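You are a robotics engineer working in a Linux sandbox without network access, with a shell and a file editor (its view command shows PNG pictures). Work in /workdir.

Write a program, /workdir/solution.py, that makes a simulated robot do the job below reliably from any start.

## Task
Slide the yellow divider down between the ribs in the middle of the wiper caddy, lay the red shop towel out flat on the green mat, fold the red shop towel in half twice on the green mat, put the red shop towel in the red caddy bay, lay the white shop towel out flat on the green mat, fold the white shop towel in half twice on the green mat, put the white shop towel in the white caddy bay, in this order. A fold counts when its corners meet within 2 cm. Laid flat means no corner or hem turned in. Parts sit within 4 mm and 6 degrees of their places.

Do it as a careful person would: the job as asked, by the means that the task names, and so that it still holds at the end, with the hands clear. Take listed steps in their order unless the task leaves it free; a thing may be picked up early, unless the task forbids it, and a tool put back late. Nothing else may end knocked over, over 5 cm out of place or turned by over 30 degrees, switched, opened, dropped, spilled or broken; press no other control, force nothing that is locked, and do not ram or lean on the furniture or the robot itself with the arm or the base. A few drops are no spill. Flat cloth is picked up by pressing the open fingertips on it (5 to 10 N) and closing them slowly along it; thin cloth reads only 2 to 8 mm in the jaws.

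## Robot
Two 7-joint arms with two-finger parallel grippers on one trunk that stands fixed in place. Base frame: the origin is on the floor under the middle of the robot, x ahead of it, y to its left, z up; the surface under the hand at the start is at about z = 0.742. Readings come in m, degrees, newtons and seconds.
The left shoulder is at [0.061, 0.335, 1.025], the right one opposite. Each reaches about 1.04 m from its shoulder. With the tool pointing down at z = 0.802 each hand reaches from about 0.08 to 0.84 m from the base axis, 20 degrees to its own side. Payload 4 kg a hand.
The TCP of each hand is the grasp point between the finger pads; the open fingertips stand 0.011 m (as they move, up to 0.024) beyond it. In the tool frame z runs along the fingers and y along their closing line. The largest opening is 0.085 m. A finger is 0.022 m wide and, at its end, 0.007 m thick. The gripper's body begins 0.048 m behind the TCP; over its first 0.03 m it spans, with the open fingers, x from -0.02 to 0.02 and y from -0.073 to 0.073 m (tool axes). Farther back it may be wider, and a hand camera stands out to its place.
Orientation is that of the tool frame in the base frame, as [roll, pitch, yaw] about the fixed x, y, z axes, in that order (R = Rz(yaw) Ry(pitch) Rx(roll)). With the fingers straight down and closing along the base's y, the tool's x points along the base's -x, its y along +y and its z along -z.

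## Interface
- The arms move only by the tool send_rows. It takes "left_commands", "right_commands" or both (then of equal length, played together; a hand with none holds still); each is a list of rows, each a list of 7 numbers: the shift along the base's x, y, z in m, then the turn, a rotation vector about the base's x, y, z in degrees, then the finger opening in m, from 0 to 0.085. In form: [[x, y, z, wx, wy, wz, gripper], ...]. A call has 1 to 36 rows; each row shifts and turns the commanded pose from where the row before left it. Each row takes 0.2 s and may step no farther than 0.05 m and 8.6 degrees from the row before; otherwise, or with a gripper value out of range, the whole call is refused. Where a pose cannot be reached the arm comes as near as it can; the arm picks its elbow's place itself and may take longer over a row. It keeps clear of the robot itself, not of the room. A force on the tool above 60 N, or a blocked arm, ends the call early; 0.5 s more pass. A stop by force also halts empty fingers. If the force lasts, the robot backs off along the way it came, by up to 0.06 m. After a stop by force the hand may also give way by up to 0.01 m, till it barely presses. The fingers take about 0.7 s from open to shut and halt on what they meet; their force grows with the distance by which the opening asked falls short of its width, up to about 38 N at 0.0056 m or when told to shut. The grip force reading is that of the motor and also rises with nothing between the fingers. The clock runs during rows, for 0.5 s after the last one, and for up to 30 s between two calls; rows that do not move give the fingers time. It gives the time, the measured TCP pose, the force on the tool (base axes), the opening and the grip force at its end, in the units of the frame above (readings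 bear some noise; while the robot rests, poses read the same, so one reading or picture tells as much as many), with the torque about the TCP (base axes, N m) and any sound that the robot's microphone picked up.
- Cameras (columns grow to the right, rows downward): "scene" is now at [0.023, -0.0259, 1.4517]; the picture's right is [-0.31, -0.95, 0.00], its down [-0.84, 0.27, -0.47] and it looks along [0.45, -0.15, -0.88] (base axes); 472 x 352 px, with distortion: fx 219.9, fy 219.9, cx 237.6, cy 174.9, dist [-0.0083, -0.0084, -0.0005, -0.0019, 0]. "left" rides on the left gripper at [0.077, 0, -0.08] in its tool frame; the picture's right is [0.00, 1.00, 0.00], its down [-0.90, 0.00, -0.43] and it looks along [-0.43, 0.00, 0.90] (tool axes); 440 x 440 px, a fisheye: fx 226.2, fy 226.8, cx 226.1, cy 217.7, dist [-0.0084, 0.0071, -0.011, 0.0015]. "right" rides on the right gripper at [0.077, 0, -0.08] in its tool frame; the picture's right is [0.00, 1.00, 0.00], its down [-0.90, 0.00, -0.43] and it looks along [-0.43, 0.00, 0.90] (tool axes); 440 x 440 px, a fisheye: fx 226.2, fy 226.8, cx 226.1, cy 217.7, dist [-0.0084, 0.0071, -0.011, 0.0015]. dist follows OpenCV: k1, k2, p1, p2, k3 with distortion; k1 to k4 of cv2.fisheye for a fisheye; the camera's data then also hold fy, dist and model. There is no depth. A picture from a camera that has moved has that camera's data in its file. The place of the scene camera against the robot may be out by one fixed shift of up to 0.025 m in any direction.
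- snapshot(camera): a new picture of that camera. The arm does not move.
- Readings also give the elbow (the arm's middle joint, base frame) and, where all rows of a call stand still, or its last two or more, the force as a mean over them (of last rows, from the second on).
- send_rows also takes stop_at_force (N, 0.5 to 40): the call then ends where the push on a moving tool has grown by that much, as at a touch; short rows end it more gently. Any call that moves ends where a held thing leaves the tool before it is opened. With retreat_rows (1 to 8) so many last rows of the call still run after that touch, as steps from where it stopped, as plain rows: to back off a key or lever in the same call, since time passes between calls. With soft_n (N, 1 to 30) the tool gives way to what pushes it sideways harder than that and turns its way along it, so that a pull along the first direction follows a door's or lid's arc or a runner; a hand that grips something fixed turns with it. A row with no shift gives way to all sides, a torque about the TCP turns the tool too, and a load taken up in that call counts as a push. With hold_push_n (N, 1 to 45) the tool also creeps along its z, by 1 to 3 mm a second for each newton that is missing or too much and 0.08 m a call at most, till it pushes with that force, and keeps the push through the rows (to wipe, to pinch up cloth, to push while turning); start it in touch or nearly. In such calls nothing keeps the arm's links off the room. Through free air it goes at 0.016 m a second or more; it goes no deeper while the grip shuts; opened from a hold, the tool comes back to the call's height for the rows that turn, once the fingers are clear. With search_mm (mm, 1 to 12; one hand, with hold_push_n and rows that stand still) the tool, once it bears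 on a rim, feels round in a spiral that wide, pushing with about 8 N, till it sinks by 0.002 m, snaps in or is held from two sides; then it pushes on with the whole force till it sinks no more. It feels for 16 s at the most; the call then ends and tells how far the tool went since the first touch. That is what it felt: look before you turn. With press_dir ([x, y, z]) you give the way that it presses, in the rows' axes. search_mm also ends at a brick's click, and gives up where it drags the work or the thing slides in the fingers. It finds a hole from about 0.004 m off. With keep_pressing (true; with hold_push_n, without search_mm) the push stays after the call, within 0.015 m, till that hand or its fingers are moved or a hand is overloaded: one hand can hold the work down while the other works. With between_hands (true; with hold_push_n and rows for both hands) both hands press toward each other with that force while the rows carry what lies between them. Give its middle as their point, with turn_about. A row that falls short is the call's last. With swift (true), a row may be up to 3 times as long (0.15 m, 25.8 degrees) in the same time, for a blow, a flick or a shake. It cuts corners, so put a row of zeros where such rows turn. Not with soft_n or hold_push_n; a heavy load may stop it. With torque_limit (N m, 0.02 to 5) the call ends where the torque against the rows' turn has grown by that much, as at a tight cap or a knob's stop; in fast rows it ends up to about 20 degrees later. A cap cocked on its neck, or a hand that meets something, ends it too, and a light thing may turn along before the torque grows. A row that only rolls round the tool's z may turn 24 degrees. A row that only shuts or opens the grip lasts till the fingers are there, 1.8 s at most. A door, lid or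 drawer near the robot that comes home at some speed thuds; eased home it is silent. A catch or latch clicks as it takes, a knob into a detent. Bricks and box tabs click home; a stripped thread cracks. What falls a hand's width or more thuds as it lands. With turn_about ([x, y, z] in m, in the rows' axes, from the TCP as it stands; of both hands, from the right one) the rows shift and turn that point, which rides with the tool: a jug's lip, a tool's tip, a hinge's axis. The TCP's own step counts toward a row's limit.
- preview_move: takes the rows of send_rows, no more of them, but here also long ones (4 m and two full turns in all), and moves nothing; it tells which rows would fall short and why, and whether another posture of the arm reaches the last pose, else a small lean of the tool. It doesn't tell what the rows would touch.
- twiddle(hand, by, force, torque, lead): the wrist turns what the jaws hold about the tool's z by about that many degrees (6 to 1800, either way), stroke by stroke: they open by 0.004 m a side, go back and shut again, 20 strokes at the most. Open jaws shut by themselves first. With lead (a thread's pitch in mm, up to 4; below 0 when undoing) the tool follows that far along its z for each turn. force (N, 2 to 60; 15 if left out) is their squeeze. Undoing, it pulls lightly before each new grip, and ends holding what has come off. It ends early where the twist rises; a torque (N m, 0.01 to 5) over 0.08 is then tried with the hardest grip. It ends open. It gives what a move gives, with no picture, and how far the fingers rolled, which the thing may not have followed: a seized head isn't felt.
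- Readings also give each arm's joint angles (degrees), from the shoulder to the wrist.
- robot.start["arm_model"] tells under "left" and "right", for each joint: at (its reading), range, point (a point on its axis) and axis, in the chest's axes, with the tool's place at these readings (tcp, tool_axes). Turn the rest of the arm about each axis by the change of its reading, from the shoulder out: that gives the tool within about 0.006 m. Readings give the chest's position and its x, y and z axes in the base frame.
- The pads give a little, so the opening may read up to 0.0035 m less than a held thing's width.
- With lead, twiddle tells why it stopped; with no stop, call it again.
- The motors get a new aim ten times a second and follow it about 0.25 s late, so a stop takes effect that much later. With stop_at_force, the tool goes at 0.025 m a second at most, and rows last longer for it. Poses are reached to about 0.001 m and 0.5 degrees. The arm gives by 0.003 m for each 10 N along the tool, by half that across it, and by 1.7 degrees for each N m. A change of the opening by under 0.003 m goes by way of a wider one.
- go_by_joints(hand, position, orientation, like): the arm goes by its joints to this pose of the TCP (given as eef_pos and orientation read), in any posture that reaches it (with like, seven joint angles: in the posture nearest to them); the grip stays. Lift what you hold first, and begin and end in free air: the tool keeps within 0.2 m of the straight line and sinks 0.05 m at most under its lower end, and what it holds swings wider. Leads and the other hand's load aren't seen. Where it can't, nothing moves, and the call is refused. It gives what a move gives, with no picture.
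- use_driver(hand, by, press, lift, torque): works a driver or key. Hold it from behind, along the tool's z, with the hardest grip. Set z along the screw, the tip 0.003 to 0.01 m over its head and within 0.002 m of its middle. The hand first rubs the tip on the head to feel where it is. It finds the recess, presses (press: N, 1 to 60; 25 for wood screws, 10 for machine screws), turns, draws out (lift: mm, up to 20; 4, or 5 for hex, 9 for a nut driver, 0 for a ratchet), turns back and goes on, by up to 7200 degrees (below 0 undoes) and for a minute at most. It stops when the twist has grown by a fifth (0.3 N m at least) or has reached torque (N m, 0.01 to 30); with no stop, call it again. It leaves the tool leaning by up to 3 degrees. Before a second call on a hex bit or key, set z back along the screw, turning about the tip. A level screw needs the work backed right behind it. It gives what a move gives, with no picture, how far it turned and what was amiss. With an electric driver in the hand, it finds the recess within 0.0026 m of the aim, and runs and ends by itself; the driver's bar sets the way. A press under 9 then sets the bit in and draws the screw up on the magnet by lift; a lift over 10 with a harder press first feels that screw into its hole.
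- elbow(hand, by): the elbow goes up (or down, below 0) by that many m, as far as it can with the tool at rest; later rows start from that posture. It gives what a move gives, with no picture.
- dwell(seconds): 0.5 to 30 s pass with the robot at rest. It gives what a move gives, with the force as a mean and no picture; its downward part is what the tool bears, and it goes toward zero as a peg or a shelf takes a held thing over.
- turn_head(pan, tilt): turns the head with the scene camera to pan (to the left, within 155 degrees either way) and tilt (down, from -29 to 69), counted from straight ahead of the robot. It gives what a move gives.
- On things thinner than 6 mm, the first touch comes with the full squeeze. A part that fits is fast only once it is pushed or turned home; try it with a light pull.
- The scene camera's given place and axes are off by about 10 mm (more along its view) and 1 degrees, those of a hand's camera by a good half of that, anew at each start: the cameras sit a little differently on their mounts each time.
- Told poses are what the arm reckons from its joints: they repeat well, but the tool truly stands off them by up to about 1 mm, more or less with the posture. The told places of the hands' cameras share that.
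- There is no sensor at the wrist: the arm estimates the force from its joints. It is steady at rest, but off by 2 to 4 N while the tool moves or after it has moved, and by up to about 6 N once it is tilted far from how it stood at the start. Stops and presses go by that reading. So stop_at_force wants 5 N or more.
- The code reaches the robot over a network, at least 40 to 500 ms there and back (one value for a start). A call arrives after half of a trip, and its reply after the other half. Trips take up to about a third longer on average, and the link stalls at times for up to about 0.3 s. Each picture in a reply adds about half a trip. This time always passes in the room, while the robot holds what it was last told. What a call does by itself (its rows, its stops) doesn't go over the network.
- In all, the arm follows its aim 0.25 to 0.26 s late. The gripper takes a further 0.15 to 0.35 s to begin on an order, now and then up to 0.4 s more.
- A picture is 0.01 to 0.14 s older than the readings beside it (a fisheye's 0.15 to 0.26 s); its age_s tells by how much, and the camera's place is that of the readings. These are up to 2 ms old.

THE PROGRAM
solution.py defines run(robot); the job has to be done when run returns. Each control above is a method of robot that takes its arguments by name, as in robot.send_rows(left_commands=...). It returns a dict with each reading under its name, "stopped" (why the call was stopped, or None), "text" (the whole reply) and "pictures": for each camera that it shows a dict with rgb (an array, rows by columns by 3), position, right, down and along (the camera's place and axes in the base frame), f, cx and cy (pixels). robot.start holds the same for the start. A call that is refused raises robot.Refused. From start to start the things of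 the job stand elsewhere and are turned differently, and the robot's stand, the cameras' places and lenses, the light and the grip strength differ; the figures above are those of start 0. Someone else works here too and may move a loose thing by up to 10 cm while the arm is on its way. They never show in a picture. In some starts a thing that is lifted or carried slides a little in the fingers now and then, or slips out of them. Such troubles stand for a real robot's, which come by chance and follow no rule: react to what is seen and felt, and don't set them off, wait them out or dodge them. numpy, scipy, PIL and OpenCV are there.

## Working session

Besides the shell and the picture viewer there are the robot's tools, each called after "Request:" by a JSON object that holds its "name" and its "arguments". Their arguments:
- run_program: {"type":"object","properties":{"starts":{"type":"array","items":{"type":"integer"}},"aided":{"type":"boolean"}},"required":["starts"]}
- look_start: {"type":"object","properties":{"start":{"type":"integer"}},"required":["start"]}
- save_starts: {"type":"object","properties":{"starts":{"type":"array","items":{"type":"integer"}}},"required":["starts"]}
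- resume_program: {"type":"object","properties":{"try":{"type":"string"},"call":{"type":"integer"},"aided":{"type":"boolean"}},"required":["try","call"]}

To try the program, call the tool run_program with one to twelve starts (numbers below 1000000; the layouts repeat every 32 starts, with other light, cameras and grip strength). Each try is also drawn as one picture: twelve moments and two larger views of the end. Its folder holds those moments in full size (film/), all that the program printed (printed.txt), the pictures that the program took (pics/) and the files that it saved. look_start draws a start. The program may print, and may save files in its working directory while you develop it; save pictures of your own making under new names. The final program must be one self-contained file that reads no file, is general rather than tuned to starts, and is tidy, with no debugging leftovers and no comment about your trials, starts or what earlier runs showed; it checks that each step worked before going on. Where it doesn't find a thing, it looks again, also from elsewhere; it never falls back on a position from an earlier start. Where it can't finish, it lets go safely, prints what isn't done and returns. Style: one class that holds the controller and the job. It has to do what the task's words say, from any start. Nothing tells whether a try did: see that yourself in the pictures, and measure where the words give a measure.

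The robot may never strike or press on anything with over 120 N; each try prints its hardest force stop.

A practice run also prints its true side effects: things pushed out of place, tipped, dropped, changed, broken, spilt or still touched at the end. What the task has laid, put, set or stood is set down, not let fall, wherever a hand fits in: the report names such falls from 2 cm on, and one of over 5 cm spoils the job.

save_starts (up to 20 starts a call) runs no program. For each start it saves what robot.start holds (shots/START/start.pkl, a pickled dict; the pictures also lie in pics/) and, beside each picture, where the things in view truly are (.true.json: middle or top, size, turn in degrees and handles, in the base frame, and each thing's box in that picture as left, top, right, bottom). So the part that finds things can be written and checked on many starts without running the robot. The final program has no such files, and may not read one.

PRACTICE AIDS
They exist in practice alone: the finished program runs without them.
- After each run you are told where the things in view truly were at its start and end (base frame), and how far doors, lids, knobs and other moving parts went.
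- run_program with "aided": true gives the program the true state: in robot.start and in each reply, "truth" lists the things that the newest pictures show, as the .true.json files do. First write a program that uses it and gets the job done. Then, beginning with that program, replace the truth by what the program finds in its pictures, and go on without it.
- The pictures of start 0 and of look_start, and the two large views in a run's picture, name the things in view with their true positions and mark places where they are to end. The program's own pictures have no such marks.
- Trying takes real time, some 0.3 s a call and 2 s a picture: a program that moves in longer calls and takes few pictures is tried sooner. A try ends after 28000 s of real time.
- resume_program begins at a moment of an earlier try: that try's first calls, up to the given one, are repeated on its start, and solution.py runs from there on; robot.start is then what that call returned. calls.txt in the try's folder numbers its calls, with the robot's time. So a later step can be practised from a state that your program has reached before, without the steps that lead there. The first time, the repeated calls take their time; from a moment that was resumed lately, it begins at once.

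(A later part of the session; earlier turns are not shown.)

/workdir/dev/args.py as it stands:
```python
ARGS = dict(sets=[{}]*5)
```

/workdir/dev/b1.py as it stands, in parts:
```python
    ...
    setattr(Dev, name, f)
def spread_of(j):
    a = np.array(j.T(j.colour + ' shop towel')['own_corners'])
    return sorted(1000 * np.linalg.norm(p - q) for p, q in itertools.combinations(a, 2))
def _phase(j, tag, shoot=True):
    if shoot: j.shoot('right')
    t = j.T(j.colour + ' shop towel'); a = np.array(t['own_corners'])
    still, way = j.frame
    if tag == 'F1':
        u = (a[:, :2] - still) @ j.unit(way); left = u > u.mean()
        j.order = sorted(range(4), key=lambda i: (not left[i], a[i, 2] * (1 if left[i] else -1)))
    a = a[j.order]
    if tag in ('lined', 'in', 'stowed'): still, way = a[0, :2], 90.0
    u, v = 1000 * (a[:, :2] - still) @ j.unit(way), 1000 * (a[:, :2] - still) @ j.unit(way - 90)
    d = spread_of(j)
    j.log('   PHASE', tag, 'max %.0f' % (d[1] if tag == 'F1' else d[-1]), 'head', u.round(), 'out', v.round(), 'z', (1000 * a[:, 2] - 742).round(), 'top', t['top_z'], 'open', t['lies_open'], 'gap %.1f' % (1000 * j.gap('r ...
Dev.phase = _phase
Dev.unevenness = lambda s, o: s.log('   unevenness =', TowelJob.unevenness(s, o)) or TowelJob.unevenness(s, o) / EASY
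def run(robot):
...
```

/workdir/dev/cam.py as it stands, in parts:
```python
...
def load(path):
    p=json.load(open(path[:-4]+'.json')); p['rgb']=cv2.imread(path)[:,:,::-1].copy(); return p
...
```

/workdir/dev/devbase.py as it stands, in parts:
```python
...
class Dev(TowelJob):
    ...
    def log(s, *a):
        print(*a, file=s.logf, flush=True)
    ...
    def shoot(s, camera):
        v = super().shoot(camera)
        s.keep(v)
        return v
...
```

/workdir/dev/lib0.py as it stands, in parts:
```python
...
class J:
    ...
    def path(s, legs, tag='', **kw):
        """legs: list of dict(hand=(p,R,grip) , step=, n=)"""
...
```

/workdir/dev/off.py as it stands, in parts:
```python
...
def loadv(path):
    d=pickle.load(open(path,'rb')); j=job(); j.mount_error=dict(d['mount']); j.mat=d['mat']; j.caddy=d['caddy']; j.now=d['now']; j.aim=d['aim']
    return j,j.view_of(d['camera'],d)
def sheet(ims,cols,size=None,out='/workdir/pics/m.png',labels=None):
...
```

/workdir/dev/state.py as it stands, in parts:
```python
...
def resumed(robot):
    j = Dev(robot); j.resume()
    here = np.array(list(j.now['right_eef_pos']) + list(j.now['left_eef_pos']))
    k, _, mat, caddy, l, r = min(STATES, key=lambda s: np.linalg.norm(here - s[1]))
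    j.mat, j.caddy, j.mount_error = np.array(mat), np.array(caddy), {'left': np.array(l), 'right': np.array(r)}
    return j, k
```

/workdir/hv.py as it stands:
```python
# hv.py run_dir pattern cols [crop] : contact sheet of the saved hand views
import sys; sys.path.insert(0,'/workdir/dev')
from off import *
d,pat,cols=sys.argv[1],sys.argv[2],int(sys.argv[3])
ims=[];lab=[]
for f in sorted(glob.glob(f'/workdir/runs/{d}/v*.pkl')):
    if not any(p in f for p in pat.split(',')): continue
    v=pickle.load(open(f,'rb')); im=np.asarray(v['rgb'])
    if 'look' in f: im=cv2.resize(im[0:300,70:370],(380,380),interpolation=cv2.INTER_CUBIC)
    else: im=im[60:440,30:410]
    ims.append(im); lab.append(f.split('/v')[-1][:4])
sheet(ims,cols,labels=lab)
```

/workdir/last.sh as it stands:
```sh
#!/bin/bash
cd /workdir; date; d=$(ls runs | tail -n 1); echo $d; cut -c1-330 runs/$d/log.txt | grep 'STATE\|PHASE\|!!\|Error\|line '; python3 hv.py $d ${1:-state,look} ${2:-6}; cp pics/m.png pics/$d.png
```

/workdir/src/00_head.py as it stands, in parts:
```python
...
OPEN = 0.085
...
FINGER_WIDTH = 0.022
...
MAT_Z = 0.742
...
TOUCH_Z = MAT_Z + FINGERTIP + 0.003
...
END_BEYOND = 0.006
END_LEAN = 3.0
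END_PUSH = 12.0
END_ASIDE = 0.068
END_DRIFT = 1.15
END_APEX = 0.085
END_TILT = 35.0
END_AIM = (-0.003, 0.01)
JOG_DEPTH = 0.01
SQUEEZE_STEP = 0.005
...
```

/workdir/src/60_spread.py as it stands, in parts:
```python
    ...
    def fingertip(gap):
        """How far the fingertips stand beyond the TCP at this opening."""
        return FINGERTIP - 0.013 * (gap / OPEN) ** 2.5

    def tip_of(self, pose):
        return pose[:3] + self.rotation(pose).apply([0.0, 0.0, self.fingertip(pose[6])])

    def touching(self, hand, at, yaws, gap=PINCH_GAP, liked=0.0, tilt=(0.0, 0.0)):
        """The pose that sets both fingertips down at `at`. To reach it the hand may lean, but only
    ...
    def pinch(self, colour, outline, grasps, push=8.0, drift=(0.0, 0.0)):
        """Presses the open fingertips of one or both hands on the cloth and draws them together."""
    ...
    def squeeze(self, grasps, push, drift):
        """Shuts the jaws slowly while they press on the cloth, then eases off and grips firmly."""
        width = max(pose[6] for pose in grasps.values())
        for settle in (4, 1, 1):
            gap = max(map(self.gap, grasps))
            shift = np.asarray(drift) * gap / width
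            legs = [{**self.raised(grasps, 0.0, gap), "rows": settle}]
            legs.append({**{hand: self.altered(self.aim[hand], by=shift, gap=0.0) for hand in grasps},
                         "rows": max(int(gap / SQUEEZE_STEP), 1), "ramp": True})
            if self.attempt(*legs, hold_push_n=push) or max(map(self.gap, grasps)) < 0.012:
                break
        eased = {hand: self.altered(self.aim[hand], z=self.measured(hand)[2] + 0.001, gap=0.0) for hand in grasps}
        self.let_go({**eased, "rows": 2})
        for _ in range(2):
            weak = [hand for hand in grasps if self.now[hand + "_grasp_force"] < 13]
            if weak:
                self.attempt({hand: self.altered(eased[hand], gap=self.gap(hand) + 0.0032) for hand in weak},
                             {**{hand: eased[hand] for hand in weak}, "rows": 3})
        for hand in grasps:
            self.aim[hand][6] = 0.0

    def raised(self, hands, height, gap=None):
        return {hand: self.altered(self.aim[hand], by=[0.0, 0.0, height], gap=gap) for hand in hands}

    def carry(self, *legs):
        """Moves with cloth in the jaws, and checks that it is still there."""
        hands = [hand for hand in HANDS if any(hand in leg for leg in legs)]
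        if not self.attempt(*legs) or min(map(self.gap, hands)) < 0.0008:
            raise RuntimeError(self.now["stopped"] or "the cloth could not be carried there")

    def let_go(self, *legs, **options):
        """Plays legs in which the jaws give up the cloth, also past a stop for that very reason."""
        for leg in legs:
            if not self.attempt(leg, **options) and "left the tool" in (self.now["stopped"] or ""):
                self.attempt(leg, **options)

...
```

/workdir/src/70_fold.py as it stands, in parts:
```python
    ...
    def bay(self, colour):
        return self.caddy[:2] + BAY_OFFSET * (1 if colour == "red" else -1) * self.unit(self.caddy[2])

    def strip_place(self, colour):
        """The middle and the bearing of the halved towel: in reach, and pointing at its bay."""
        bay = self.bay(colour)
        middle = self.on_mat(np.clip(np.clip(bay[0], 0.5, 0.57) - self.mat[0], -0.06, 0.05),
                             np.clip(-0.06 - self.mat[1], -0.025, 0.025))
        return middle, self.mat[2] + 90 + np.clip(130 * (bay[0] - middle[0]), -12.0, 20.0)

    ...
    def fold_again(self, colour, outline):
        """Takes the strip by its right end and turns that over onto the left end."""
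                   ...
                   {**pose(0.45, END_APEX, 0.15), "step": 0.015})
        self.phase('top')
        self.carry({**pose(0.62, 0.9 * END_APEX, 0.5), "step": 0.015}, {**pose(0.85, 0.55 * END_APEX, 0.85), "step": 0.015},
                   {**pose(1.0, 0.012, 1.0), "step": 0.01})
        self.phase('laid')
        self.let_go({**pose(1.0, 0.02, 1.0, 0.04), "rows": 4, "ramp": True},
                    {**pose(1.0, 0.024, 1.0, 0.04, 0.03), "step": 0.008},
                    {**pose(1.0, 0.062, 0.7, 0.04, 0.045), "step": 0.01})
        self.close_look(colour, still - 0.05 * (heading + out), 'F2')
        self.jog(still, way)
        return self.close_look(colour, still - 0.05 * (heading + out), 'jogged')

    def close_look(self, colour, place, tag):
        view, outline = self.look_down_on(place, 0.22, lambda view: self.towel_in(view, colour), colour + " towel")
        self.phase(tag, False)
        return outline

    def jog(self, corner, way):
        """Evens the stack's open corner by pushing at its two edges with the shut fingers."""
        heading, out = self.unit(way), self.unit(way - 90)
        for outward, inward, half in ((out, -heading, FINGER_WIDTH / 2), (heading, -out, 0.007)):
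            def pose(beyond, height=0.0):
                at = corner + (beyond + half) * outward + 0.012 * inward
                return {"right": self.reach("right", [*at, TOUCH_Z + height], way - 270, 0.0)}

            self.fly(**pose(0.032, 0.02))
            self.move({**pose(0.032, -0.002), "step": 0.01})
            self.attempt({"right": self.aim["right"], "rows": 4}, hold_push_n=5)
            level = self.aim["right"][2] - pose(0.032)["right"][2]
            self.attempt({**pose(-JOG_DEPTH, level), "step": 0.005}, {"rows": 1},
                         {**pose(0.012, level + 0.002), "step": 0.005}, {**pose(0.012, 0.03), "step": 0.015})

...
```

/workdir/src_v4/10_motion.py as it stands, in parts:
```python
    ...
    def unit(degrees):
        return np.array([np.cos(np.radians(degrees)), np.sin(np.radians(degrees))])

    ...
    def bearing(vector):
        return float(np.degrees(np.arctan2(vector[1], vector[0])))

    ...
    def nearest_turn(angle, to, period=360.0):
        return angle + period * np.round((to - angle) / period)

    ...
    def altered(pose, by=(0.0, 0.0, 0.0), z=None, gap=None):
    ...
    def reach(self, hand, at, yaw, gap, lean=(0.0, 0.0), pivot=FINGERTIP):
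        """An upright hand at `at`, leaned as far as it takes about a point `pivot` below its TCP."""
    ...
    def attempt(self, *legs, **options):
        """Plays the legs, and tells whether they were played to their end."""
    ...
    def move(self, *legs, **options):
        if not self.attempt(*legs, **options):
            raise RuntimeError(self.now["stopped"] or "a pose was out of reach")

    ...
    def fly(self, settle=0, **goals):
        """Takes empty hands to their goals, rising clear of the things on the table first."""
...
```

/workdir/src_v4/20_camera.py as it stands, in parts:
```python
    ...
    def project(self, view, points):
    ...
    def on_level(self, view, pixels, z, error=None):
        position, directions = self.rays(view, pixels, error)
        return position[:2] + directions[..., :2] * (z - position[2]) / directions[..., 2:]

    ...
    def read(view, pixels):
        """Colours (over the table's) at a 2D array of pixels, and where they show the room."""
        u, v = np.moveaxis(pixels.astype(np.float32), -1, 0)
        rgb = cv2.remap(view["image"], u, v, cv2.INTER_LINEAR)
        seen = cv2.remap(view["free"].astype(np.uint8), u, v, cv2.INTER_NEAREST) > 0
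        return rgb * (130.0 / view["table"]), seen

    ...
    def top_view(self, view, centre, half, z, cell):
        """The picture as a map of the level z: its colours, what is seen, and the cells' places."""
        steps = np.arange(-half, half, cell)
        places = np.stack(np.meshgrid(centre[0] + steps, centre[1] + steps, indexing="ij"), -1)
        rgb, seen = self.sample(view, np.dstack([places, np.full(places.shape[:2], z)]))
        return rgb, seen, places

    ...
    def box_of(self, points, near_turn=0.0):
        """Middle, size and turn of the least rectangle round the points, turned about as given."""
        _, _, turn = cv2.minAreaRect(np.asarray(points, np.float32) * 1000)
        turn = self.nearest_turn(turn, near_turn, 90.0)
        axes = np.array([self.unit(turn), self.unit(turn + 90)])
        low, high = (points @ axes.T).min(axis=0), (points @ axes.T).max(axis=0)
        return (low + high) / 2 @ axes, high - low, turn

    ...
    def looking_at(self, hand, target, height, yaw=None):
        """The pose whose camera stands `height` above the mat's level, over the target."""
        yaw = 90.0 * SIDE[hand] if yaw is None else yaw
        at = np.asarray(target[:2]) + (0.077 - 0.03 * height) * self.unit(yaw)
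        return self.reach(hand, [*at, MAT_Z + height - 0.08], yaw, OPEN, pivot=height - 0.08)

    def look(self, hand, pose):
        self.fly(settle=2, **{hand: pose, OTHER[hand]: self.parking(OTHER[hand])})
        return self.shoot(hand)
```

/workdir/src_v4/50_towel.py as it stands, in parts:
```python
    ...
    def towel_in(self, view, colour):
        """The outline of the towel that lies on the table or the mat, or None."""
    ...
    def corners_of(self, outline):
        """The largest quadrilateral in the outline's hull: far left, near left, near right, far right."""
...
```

View /workdir/pics/m.png

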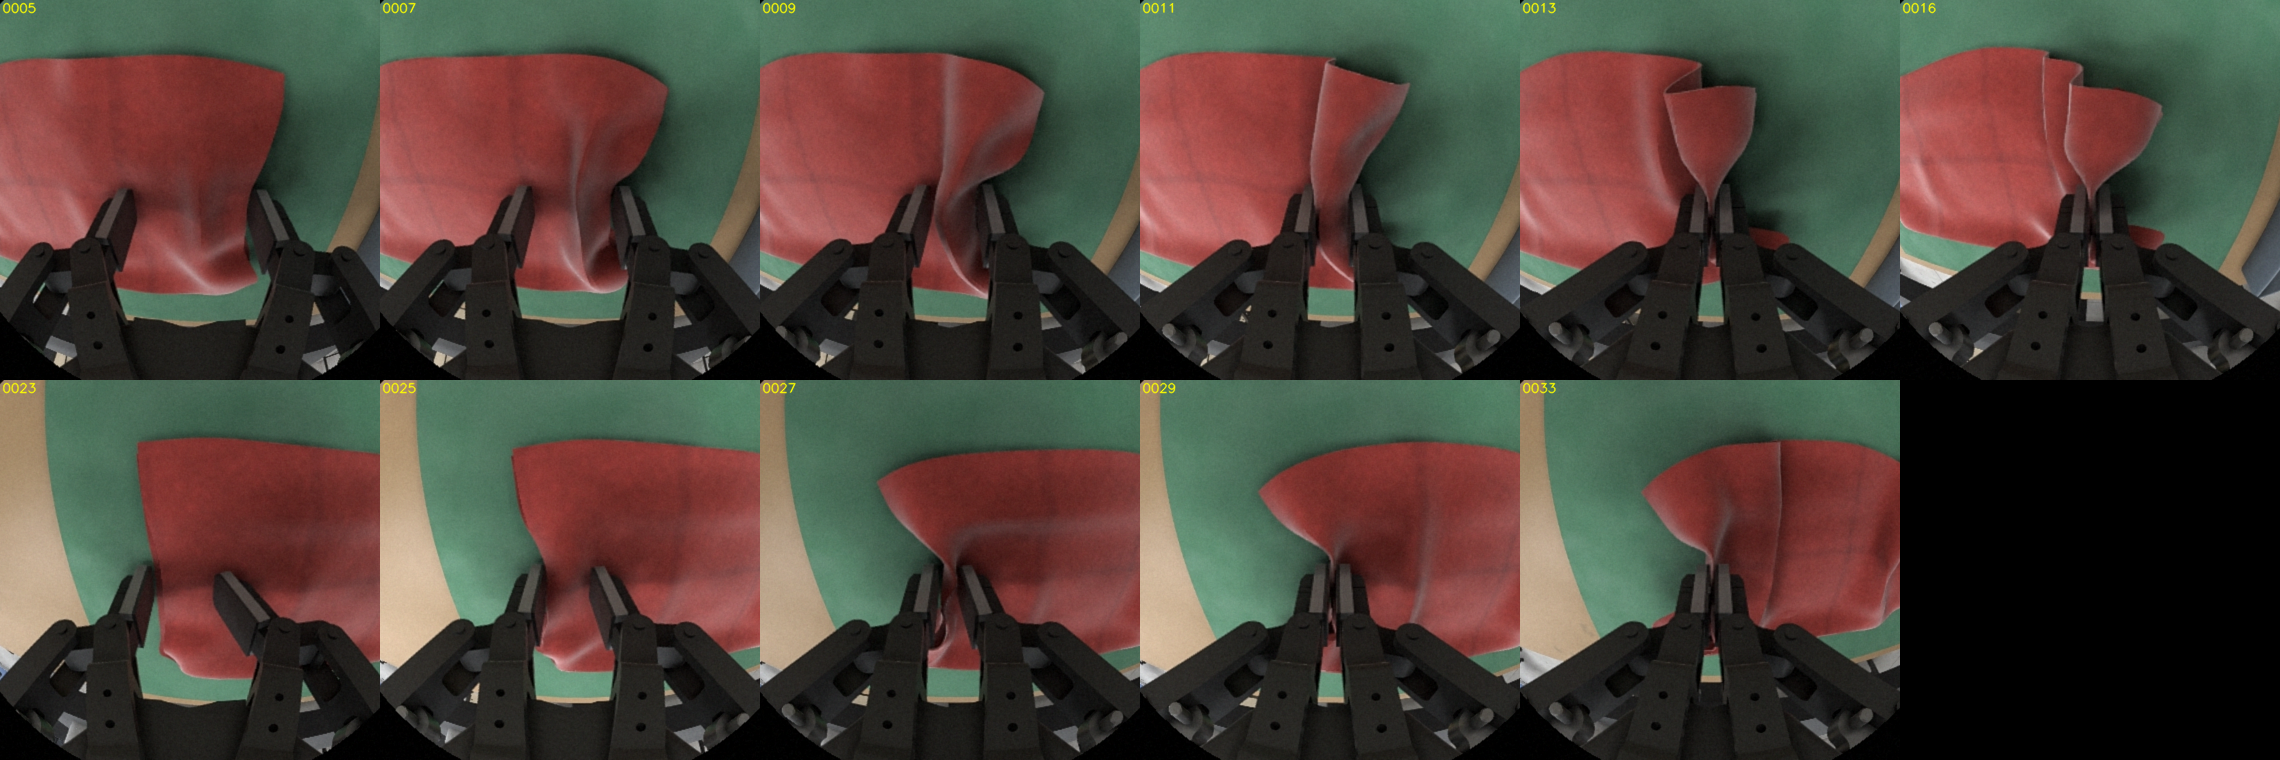

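```bash
cd /workdir; grep -h 'PHASE F1' runs/047_*/log.txt | cut -c1-150; echo; grep -h 'PHASE \(jogged\|taken\|lined\|in\|stowed\)' runs/047_*/log.txt | cut -c1-170 | grep -B1 -A3 taken | head -50
```

```text
   PHASE F1 max 6 head [   5.   -1. -297. -293.] out [ 1.  0. -1.  2.] z [1. 2. 4. 1.] top 0.757 open 0.51 gap 85.1
   PHASE F1 max 8 head [  -8.   -0. -294. -298.] out [-2.  1.  1. -4.] z [3. 5. 6. 1.] top 0.758 open 0.51 gap 85.1
   PHASE F1 max 10 head [   4.   -5. -297. -299.] out [4. 3. 3. 2.] z [1. 6. 1. 1.] top 0.76 open 0.51 gap 85.1
   PHASE F1 max 29 head [  12.    5. -290. -290.] out [-19.   3. -26.   3.] z [1. 3. 1. 1.] top 0.767 open 0.53 gap 85.3
   PHASE F1 max 16 head [   8.    3. -292. -294.] out [ -1.   2. -15.   1.] z [1. 2. 1. 1.] top 0.761 open 0.51 gap 84.8
   PHASE F1 max 6 head [  -3.    0. -299. -294.] out [-3.  2. -1. -3.] z [1. 2. 3. 1.] top 0.758 open 0.51 gap 85.3
   PHASE F1 max 12 head [   6.   -1. -300. -297.] out [ 2. -8. -1. -4.] z [1. 3. 2. 1.] top 0.765 open 0.5 gap 85.3
   PHASE F1 max 34 head [   2.    4. -295. -294.] out [ -2.  -0. -32.   2.] z [1. 6. 1. 1.] top 0.769 open 0.5 gap 85.1
   PHASE F1 max 9 head [   6.    1. -288. -297.] out [-1.  1.  2.  0.] z [1. 5. 1. 1.] top 0.757 open 0.52 gap 85.1
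   PHASE F1 max 29 head [   5.   -4. -299. -275.] out [  2. -12.  -3.  -1.] z [ 1.  2. 17.  0.] top 0.76 open 0.5 gap 85.1
   PHASE F1 max 14 head [   3.  -11. -302. -297.] out [ 3.  8. -1. -2.] z [1. 3. 3. 1.] top 0.757 open 0.51 gap 84.8
   PHASE F1 max 7 head [  -6.   -0. -301. -308.] out [-3. -0. -2.  0.] z [1. 4. 3. 2.] top 0.758 open 0.52 gap 85.2
   PHASE F1 max 10 head [   8.    1. -291. -297.] out [-3.  2. -9. -0.] z [1. 3. 1. 1.] top 0.76 open 0.52 gap 84.8
   PHASE F1 max 9 head [  -4.    2. -291. -296.] out [-2.  0.  1. -5.] z [1. 2. 6. 2.] top 0.758 open 0.51 gap 85.3
   PHASE F1 max 5 head [   7.    5. -294. -293.] out [ 2. -2.  2.  2.] z [1. 3. 2. 1.] top 0.757 open 0.51 gap 85.3
   PHASE F1 max 15 head [   4.    0. -287. -301.] out [1. 2. 0. 3.] z [1. 1. 5. 1.] top 0.757 open 0.51 gap 85.3
   PHASE F1 max 15 head [   6.    1. -296. -288.] out [-13.   1.  -1.  -6.] z [2. 6. 4. 1.] top 0.758 open 0.51 gap 85.3
   PHASE F1 max 14 head [  15.    2. -291. -287.] out [-3.  2.  0.  3.] z [1. 4. 5. 1.] top 0.758 open 0.52 gap 85.0
   PHASE F1 max 9 head [   6.   -0. -296. -295.] out [-5.  1. -1.  1.] z [1. 4. 2. 1.] top 0.758 open 0.52 gap 85.1
   PHASE F1 max 7 head [   2.    2. -295. -297.] out [ 3. -4.  2.  2.] z [1. 2. 2. 1.] top 0.757 open 0.52 gap 85.1
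   PHASE F1 max 6 head [   2.    4. -297. -298.] out [2. 1. 1. 5.] z [1. 1. 6. 2.] top 0.758 open 0.52 gap 85.2

   PHASE jogged max 31 head [ -9.  -4.  -8. -25.] out [-2. -2. 11.  9.] z [ 1.  2.  1. 21.] top 0.765 open 0.27 gap 85.1
   PHASE taken max 29 head [ -9.  -4.  -8. -24.] out [-2. -1. 11. 10.] z [ 1.  2.  1. 20.] top 0.768 open 0.23 gap 7.3
   PHASE lined max 43 head [  0.   3.  -8. -37.] out [0. 3. 6. 0.] z [ 1.  3.  1. 19.] top 0.776 open 0.26 gap 6.9
   PHASE in max 42 head [  0.   0. -10. -37.] out [ 0.  4.  8. 17.] z [ 4.  6.  4. 16.] top 0.773 open 0.26 gap 6.9
   PHASE stowed max 42 head [  0.   0. -10. -37.] out [ 0.  4.  7. 17.] z [ 4.  6.  4. 16.] top 0.766 open 0.28 gap 84.8
--
   PHASE jogged max 29 head [  6.   2. -11. -22.] out [-0. -5.  8.  6.] z [1. 3. 1. 6.] top 0.77 open 0.27 gap 85.3
   PHASE taken max 37 head [  5.  -0. -14. -31.] out [ 3. -3. 11.  8.] z [1. 2. 1. 6.] top 0.775 open 0.23 gap 2.4
   PHASE lined max 44 head [  0.  -3. -25. -44.] out [ 0. -6.  4. -3.] z [1. 2. 1. 5.] top 0.783 open 0.25 gap 2.4
   PHASE in max 52 head [  0.  -5. -28. -52.] out [ 0. -6.  8.  7.] z [3. 4. 3. 4.] top 0.78 open 0.25 gap 2.4
   PHASE stowed max 50 head [  0.  -5. -28. -49.] out [ 0. -6.  9.  9.] z [3. 4. 3. 3.] top 0.772 open 0.27 gap 85.3
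--
   PHASE jogged max 27 head [ -2. -14. -12. -19.] out [  2.   2.   5. -11.] z [ 1.  2.  3. 18.] top 0.771 open 0.25 gap 85.1
   PHASE taken max 32 head [  9.  -4.  -1. -14.] out [-15. -13. -11. -29.] z [ 1.  4.  9. 19.] top 0.778 open 0.22 gap 2.9
   PHASE lined max 39 head [  0. -11.  -8. -34.] out [0. 8. 7. 6.] z [ 1.  4. 11. 19.] top 0.778 open 0.23 gap 2.3
   PHASE in max 38 head [  0.  -8.  -2. -29.] out [  0.  -6.  -6. -23.] z [ 3.  7. 17. 13.] top 0.779 open 0.23 gap 2.3
   PHASE stowed max 38 head [  0.  -8.  -1. -26.] out [  0.  -6.  -6. -26.] z [ 3.  7. 16. 13.] top 0.774 open 0.24 gap 84.8
   PHASE jogged max 16 head [-9. -2. -1. -5.] out [-4. -5.  1.  3.] z [ 1.  1.  1. 14.] top 0.761 open 0.26 gap 85.2
   PHASE taken max 17 head [-3.  3.  4. -1.] out [-4. -3.  4.  6.] z [ 1.  1.  2. 15.] top 0.78 open 0.23 gap 2.4
   PHASE lined max 16 head [0. 7. 5. 0.] out [0. 1. 4. 8.] z [ 1.  2.  3. 15.] top 0.789 open 0.25 gap 2.4
   PHASE in max 27 head [  0.   3.   2. -10.] out [ 0.  3.  7. 21.] z [ 3.  5.  8. 16.] top 0.784 open 0.26 gap 2.4
   PHASE stowed max 28 head [  0.   3.   2. -11.] out [ 0.  3.  7. 22.] z [ 3.  5.  8. 16.] top 0.777 open 0.27 gap 85.2
--
   PHASE jogged max 16 head [ -5.   1.  -8. -12.] out [-3. -1.  8.  8.] z [1. 1. 1. 2.] top 0.764 open 0.27 gap 85.3
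   PHASE taken max 20 head [ -3.   3.  -8. -15.] out [-1.  2. 10. 11.] z [1. 1. 1. 3.] top 0.775 open 0.24 gap 2.4
   PHASE lined max 28 head [  0.   0. -13. -27.] out [0. 5. 8. 7.] z [1. 1. 1. 2.] top 0.778 open 0.25 gap 2.4
   PHASE in max 46 head [  0.  -9. -19. -37.] out [ 0.  7. 18. 28.] z [4. 4. 3. 3.] top 0.777 open 0.26 gap 2.4
   PHASE stowed max 46 head [  0.  -9. -19. -37.] out [ 0.  8. 19. 28.] z [4. 4. 3. 3.] top 0.768 open 0.29 gap 85.3
   PHASE jogged max 26 head [  2.   2. -12. -20.] out [-3. -4.  8.  9.] z [1. 5. 2. 4.] top 0.77 open 0.26 gap 85.3
   PHASE taken max 26 head [  3.   3. -11. -19.] out [-6. -7.  5.  6.] z [1. 5. 2. 4.] top 0.774 open 0.24 gap 2.8
   PHASE lined max 33 head [  0.  -5. -17. -27.] out [ 0. -2. 14. 19.] z [1. 5. 5. 6.] top 0.779 open 0.25 gap 2.8
   PHASE in max 35 head [  0.  -7. -23. -34.] out [  0. -10.   3.   5.] z [3. 7. 6. 8.] top 0.779 open 0.25 gap 2.8
   PHASE stowed max 34 head [  0.  -6. -22. -33.] out [ 0. -9.  3.  4.] z [3. 8. 6. 8.] top 0.775 open 0.27 gap 85.3
```

```bash
cd /workdir; cat dev/off.py; ls runs/047_start1/ | head -80; cat zoom.py
```

```text
"""Offline access to the job class."""
import glob, pickle, sys, numpy as np, cv2
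np.set_printoptions(precision=4, suppress=True, linewidth=200)
ns={}
exec(compile(''.join(open(f).read() for f in sorted(glob.glob('/workdir/src/[0-8]*.py'))),'src','exec'),ns)
globals().update({k:v for k,v in ns.items() if not k.startswith('__')})
class R: pass
def job(start=0):
    r=R(); r.start=pickle.load(open(f'/workdir/shots/{start}/start.pkl','rb')); return TowelJob(r)
def loadv(path):
    d=pickle.load(open(path,'rb')); j=job(); j.mount_error=dict(d['mount']); j.mat=d['mat']; j.caddy=d['caddy']; j.now=d['now']; j.aim=d['aim']
    return j,j.view_of(d['camera'],d)
def sheet(ims,cols,size=None,out='/workdir/pics/m.png',labels=None):
    ims=[np.clip(i,0,255).astype(np.uint8) for i in ims]
    if size: ims=[cv2.resize(i,(size,int(size*i.shape[0]/i.shape[1])),interpolation=cv2.INTER_AREA if i.shape[1]>size else cv2.INTER_CUBIC) for i in ims]
    h=max(i.shape[0] for i in ims); w=max(i.shape[1] for i in ims)
    W=np.zeros((h*((len(ims)+cols-1)//cols),w*cols,3),np.uint8)
    for k,i in enumerate(ims):
        i=np.ascontiguousarray(i)
        if labels: cv2.putText(i,str(labels[k]),(2,12),0,0.42,(255,255,0),1,cv2.LINE_AA)
        W[h*(k//cols):h*(k//cols)+i.shape[0],w*(k%cols):w*(k%cols)+i.shape[1]]=i
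    cv2.imwrite(out,W[:,:,::-1])
calls.txt
film
film.png
log.txt
pics
printed.txt
solution.py
v0004_left_look.pkl
v0006_left_look.pkl
v0008_left_look.pkl
v0010_left_look.pkl
v0012_right_look.pkl
v0014_right_look.pkl
v0016_right_look.pkl
v0018_right_look.pkl
v0020_right_look.pkl
v0022_left_look.pkl
v0024_left_still_there.pkl
v0032_right_look.pkl
v0034_right_look.pkl
v0036_right_look.pkl
v0038_left_still_there.pkl
v0049_right_look.pkl
v0051_left_still_there.pkl
v0059_right_look.pkl
v0061_right_still_there.pkl
v0065_right__phase_pinched.pkl
v0067_right__phase_top.pkl
v0069_right__phase_laid.pkl
v0074_right_look_F2.pkl
v0084_right_look_jogged.pkl
v0086_right_still_there.pkl
v0090_right__phase_taken.pkl
v0092_right__phase_lined.pkl
v0094_right__phase_in.pkl
v0098_right_look_stowed.pkl
v0100_left_look.pkl
v0102_left_still_there.pkl
v0110_right_look.pkl
v0112_left_still_there.pkl
v0123_right_look.pkl
v0125_left_still_there.pkl
v0136_right_look.pkl
v0138_left_still_there.pkl
v0146_right_look.pkl
v0148_right_still_there.pkl
v0152_right__phase_pinched.pkl
v0154_right__phase_top.pkl
v0156_right__phase_laid.pkl
v0161_right_look_F2.pkl
v0163_right_look_F2.pkl
v0173_right_look_jogged.pkl
v0175_right_look_jogged.pkl
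v0177_right_look.pkl
v0179_right_look.pkl
v0181_left_still_there.pkl
v0193_right_look.pkl
v0195_right_look.pkl
v0197_left_still_there.pkl
v0209_right_look.pkl
v0211_right_look.pkl
v0213_left_still_there.pkl
v0224_right_look.pkl
v0226_right_look.pkl
v0228_left_still_there.pkl
v0239_right_look.pkl
import sys; sys.path.insert(0,'/workdir/dev')
from off import *
d=sys.argv[1]; ims=[];lab=[]
for f in sorted(glob.glob(f'/workdir/runs/{d}/v*state*.pkl')):
    v=pickle.load(open(f,'rb')); im=np.asarray(v['rgb'])
    ims.append(cv2.resize(im[190:320,136:316],None,fx=3,fy=3,interpolation=cv2.INTER_CUBIC)); lab.append(f.split('/v')[-1][:4])
sheet(ims,3,labels=lab)
```

```bash
cd /workdir; cat > dev/corn.py <<'EOF'
# corn.py RUN pattern : top views of the open corner with the true corners
import sys; sys.path.insert(0,'/workdir/dev')
from off import *
ims=[];lab=[]
for f in sorted(glob.glob(f'/workdir/runs/{sys.argv[1]}_*/v*{sys.argv[2]}*.pkl')):
    j,v=loadv(f); d=pickle.load(open(f,'rb'))
    best=None
    for c in ('red','white'):
        t=d['truth'].get(c+' shop towel')
        if t is None: continue
        a=np.array(t['own_corners'])
        if np.linalg.norm(a[:,:2].mean(0)-v['position'][:2])<0.2 and np.ptp(a,axis=0).max()<0.06: best=a
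    if best is None: continue
    m=best[:,:2].mean(0)-[0.02,0.02]
    rgb,seen,pl=j.top_view(v,m,0.06,MAT_Z+0.003,0.0004)
    im=np.clip(rgb*np.array(v['table'])/130,0,255).astype(np.uint8)[::-1,::-1].copy()
    for k,p in enumerate(best[np.argsort(best[:,2])]):
        q=j.on_level(v,j.project(v,p),MAT_Z+0.003); r,c=299-(q-m+0.06)/0.0004
        cv2.circle(im,(int(c),int(r)),3,[(0,0,255),(0,255,255),(255,0,255),(255,255,0)][k],1)
    ims.append(im); lab.append(f.split('start')[1][:9])
sheet(ims[:24],6,labels=lab)
EOF
python3 dev/corn.py 047 look_
```

```text
(no output)
```

View /workdir/pics/m.png

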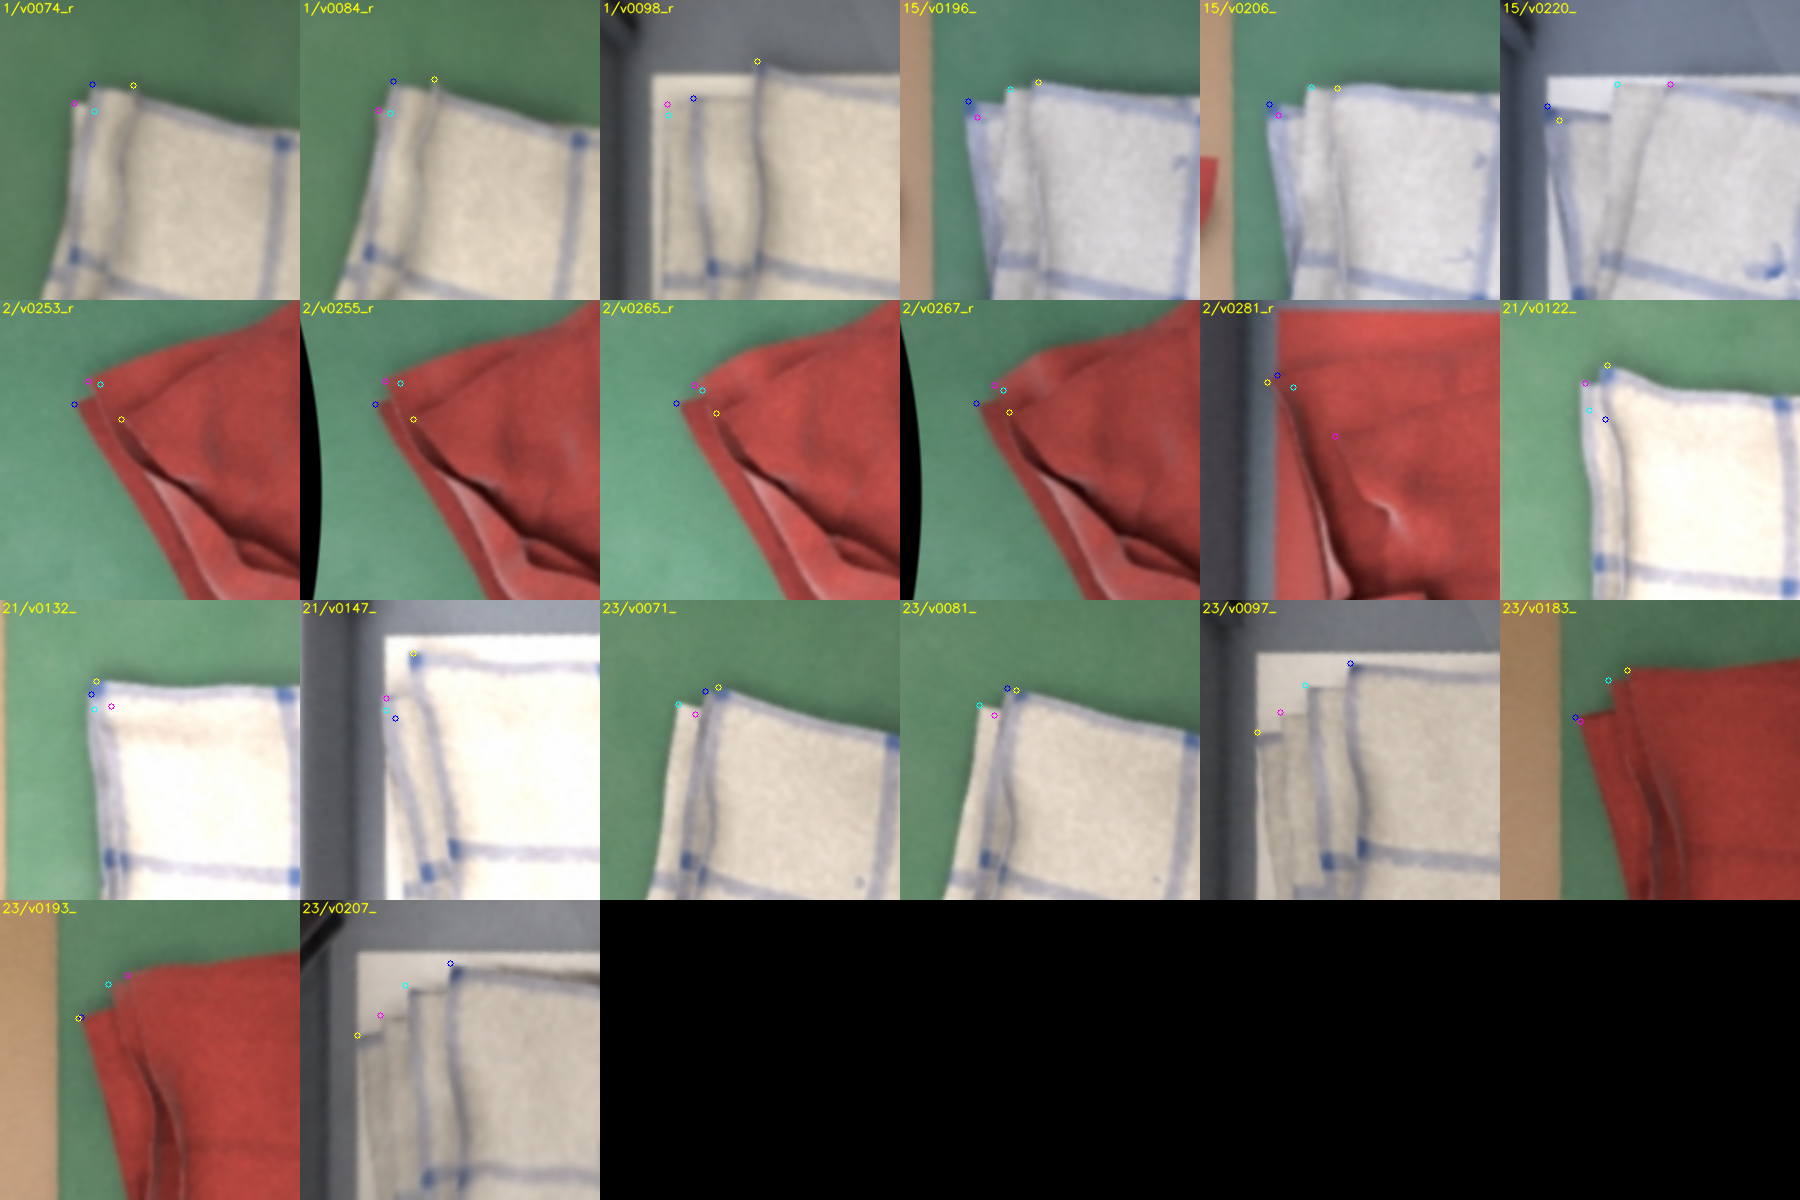

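```bash
cd /workdir; cp -r src src_v5; python3 - <<'EOF'
import re
p='src/60_spread.py'; s=open(p).read()
old=s[s.index("        width = max(pose[6] for pose in grasps.values())"):s.index("        eased = {hand: self.altered(self.aim[hand], z=self.measured")]
new='''        width = max(pose[6] for pose in grasps.values())
        for settle in (4, 1, 1):
            gap = max(map(self.gap, grasps))
            legs = [{**self.raised(grasps, 0.0, gap), "rows": settle}]
            for left in np.linspace(gap, 0.0, max(int(gap / SQUEEZE_STEP), 1) + 1)[1:]:
                shift = np.r_[np.multiply(drift, (gap - left) / width), self.fingertip(left) - self.fingertip(gap)]
                legs.append({hand: self.altered(self.aim[hand], by=shift, gap=left) for hand in grasps})
            if self.attempt(*legs, hold_push_n=push) or max(map(self.gap, grasps)) < 0.012:
                break
'''
s=s.replace(old,new); open(p,'w').write(s)
p='src/00_head.py'; s=open(p).read()
s=s.replace("END_LEAN = 3.0","END_LEAN = 1.3").replace("END_PUSH = 12.0","END_PUSH = 11.0").replace("END_AIM = (-0.003, 0.01)","END_AIM = (0.006, 0.0)").replace("JOG_DEPTH = 0.01","STROKE = 0.008\nCORNER_PUSH = 10.0\nCORNER_SPAN = 0.074").replace("END_DRIFT = 1.15","END_DRIFT = 1.1")
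open(p,'w').write(s)
p='src/70_fold.py'; s=open(p).read()
s=s.replace("""        self.close_look(colour, still - 0.05 * (heading + out), 'F2')
        self.jog(still, way)
        return self.close_look(colour, still - 0.05 * (heading + out), 'jogged')
""","""        self.close_look(colour, still - 0.05 * (heading + out), 'F2')
        self.smooth(still, way)
        return self.close_look(colour, still - 0.05 * (heading + out), 'smoothed')
""")
s=s[:s.index("    def jog(self")]+'''    def smooth(self, corner, way):
        """Pats the stack's open corner down and draws its top layer out a little."""
        heading, out = self.unit(way), self.unit(way - 90)

        def pose(ahead, height=0.0):
            at = corner + (ahead - 0.032) * heading - 0.022 * out
            return {"right": self.reach("right", [*at, TOUCH_Z + height], way - 270, 0.0)}

        self.fly(**pose(0.0, 0.035))
        self.move({**pose(0.0, 0.002), "step": 0.008})
        self.attempt({**pose(0.0, 0.002), "rows": 4}, {**pose(STROKE, 0.002), "step": 0.003}, {"rows": 1}, hold_push_n=5)
        self.move({**pose(STROKE, 0.035), "step": 0.012})

    # ------------------------------------------------------------------ stowing

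    def corner_grasp(self, outline, way):
        """The pinch across the corner that points this way, with both fingers beside the cloth."""
        ahead, aside = outline @ self.unit(way), outline @ self.unit(way + 90)
        for depth in np.arange(0.04, 0.011, -0.001):
            span = aside[ahead > ahead.max() - depth - FINGER_WIDTH / 2]
            if np.ptp(span) < CORNER_SPAN:
                break
        at = (ahead.max() - depth) * self.unit(way) + (span.min() + span.max()) / 2 * self.unit(way + 90)
        return self.touching("right", at, [way - 180], OPEN)

    def stow(self, colour, outline):
        """Lifts the folded towel by its four corners together and trails it into its bay."""
        way = self.box_of(outline, self.strip_place(colour)[1] - 45 - 45)[2] + 45
        grasp = self.corner_grasp(outline, way)
        self.pinch(colour, outline, {"right": grasp}, CORNER_PUSH)
        self.phase('taken')
        start = self.tip_of(self.aim["right"])[:2]
        heading = self.nearest_turn(self.caddy[2] + 45, 45.0 if colour == "red" else 135.0, 90)

        def pose(at, way, height, tilt, gap=0.0):
            return {"right": self.reach("right", [*at, TOUCH_Z + height], way - 180, gap, tilt * self.unit(way))}

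        def over_bay(ahead, *rest):
            return pose(self.bay(colour) + ahead * self.unit(heading), heading, *rest)

        self.carry({**pose(start, way, 0.04, 10), "step": 0.012})
        self.phase('lifted')
        self.carry({**pose(start - 0.05 * self.unit(way), way, 0.14, 10), "step": 0.02},
                   {**pose(start - 0.08 * self.unit(way), way, 0.25, 0), "step": 0.02},
                   {**over_bay(-0.085, 0.26, 0), "step": 0.025}, {"rows": 3})
        self.phase('hung')
        self.carry({**over_bay(-0.08, 0.17, 0), "step": 0.015}, {**over_bay(-0.02, 0.11, 10), "step": 0.012})
        self.phase('half')
        self.carry({**over_bay(0.055, 0.04, 10), "step": 0.012}, {**over_bay(0.078, 0.008, 0), "step": 0.008})
        self.phase('in')
        self.let_go({**over_bay(0.078, 0.008, 0, 0.025), "rows": 4, "ramp": True},
                    {**over_bay(0.078, 0.06, 0, 0.025), "step": 0.01})
        self.look("right", self.looking_at("right", self.bay(colour), 0.22))
        self.phase('stowed', False)
'''
open(p,'w').write(s)
EOF
cat > dev/e32.py <<'EOF'
G = globals()
def run(robot):
    j, k = resumed(robot)
    j.colour = colour = 'red'
    G.update(ARGS)
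    try:
        o = j.towel_in(j.shoot('right'), colour)
        c = j.corners_of(o); j.frame = c[0], j.bearing(c[0] - c[3]); j.phase('F1', False)
        o = j.fold_again(colour, o)
        j.stow(colour, o)
    except Exception:
        j.log(traceback.format_exc())
EOF
python3 - <<'EOF'
s=open('/workdir/dev/b1.py').read()
a=s.index("def spread_of"); b=s.index("Dev.unevenness")
open('/workdir/dev/ph2.py','w').write('\n'+s[a:b].replace("('lined', 'in', 'stowed')","('lifted', 'hung', 'half', 'in', 'stowed')"))
EOF
echo "ARGS = dict()" > dev/args.py; ./mk.sh dev/state.py dev/phase.py dev/ph2.py dev/e32.py dev/args.py
```

```text
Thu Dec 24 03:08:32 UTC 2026
```

Request:
{"name": "resume_program", "arguments": {"try": "042_start2", "call": 113, "aided": true}}

```text
start 2: the program ran to its end; ended at 361 s after 40 calls; force stops 0; side effects: none; picture: runs/050_start2/film.png
truly, at the start (base frame, m): yellow divider middle [0.848, -0.038, 0.774], turned -89.0 degrees; red shop towel middle [0.525, 0.362, 0.754], its own corners [[0.45, 0.425, 0.747], [0.475, 0.34, 0.766], [0.622, 0.301, 0.741], [0.58, 0.447, 0.741]], 27% lying open; green mat top [0.583, -0.04, 0.742], turned -90.0 degrees; red caddy bay top [0.72, -0.375, 0.744], turned -90.0 degrees; white shop towel middle [0.758, 0.326, 0.751], its own corners [[0.697, 0.214, 0.742], [0.844, 0.247, 0.741], [0.828, 0.402, 0.74], [0.708, 0.394, 0.759]], 33% lying open; white caddy bay top [0.52, -0.375, 0.744], turned -90.0 degrees; wiper caddy middle [0.62, -0.375, 0.762], turned -90.0 degrees
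truly, at the end (base frame, m): yellow divider middle [0.848, -0.038, 0.774], turned -89.0 degrees; red shop towel middle [0.718, -0.379, 0.758], its own corners [[0.767, -0.306, 0.745], [0.781, -0.31, 0.764], [0.775, -0.296, 0.757], [0.773, -0.314, 0.747]], 21% lying open; green mat top [0.583, -0.04, 0.742], turned -90.0 degrees; red caddy bay top [0.72, -0.375, 0.744], turned -90.0 degrees; white shop towel middle [0.758, 0.326, 0.751], its own corners [[0.701, 0.207, 0.741], [0.844, 0.247, 0.741], [0.828, 0.402, 0.74], [0.707, 0.394, 0.76]], 34% lying open; white caddy bay top [0.52, -0.375, 0.744], turned -90.0 degrees; wiper caddy middle [0.62, -0.375, 0.762], turned -90.0 degrees; divider rest middle [0.848, -0.038, 0.751], turned -89.0 degrees
```

```bash
cd /workdir; ./last.sh phase,look 6
```

```text
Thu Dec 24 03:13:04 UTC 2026
050_start2
   PHASE F1 max 4 head [   5.    4. -294. -293.] out [-3.  1. -0.  1.] z [1. 1. 1. 1.] top 0.758 open 0.51 gap 84.8
   PHASE pinched max 280 head [   2.   -1. -272. -274.] out [ -4.   1. -28. -27.] z [ 1.  1. 36. 39.] top 0.784 open 0.45 gap 2.3
   PHASE top max 183 head [   2.   -1. -157. -157.] out [ -4.   1. -10.  -5.] z [ 1.  1. 91. 91.] top 0.855 open 0.32 gap 2.0
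   PHASE laid max 56 head [  2.  -1. -30. -36.] out [-4.  1. -8. -9.] z [ 1.  1. 32. 42.] top 0.788 open 0.26 gap 2.0
   PHASE F2 max 13 head [ 2. -1. -7.  6.] out [-4.  2. -7. -4.] z [1. 1. 9. 7.] top 0.772 open 0.26 gap 85.1
   PHASE smoothed max 12 head [ 9.  6. -0. 12.] out [-2.  3. -4. -2.] z [1. 1. 7. 9.] top 0.772 open 0.25 gap 85.1
   PHASE taken max 29 head [-1. -4. -7. -2.] out [ -0. -10.  -6.  -9.] z [ 1.  1. 29. 24.] top 0.782 open 0.23 gap 6.5
   PHASE lifted max 30 head [ 0. -3. -4.  1.] out [ 0. -9. -4. -7.] z [33. 34. 62. 57.] top 0.816 open 0.22 gap 6.5
   PHASE hung max 32 head [  0.  -3. -10.  -1.] out [  0.  -9. -12.  -8.] z [278. 264. 295. 287.] top 1.038 open 0.13 gap 6.5
   PHASE half max 32 head [ 0. -6. -9. -1.] out [  0. -12. -10.  -8.] z [124. 113. 145. 136.] top 0.89 open 0.15 gap 6.5
   PHASE in max 44 head [  0. -13. -15.  -9.] out [ 0. 10. 10.  9.] z [ 3. 11. 43. 35.] top 0.789 open 0.21 gap 6.5
   PHASE stowed max 24 head [ 0. -8. -4. 10.] out [ 0.  6. 14.  8.] z [ 3.  5. 22. 15.] top 0.782 open 0.21 gap 85.1
```

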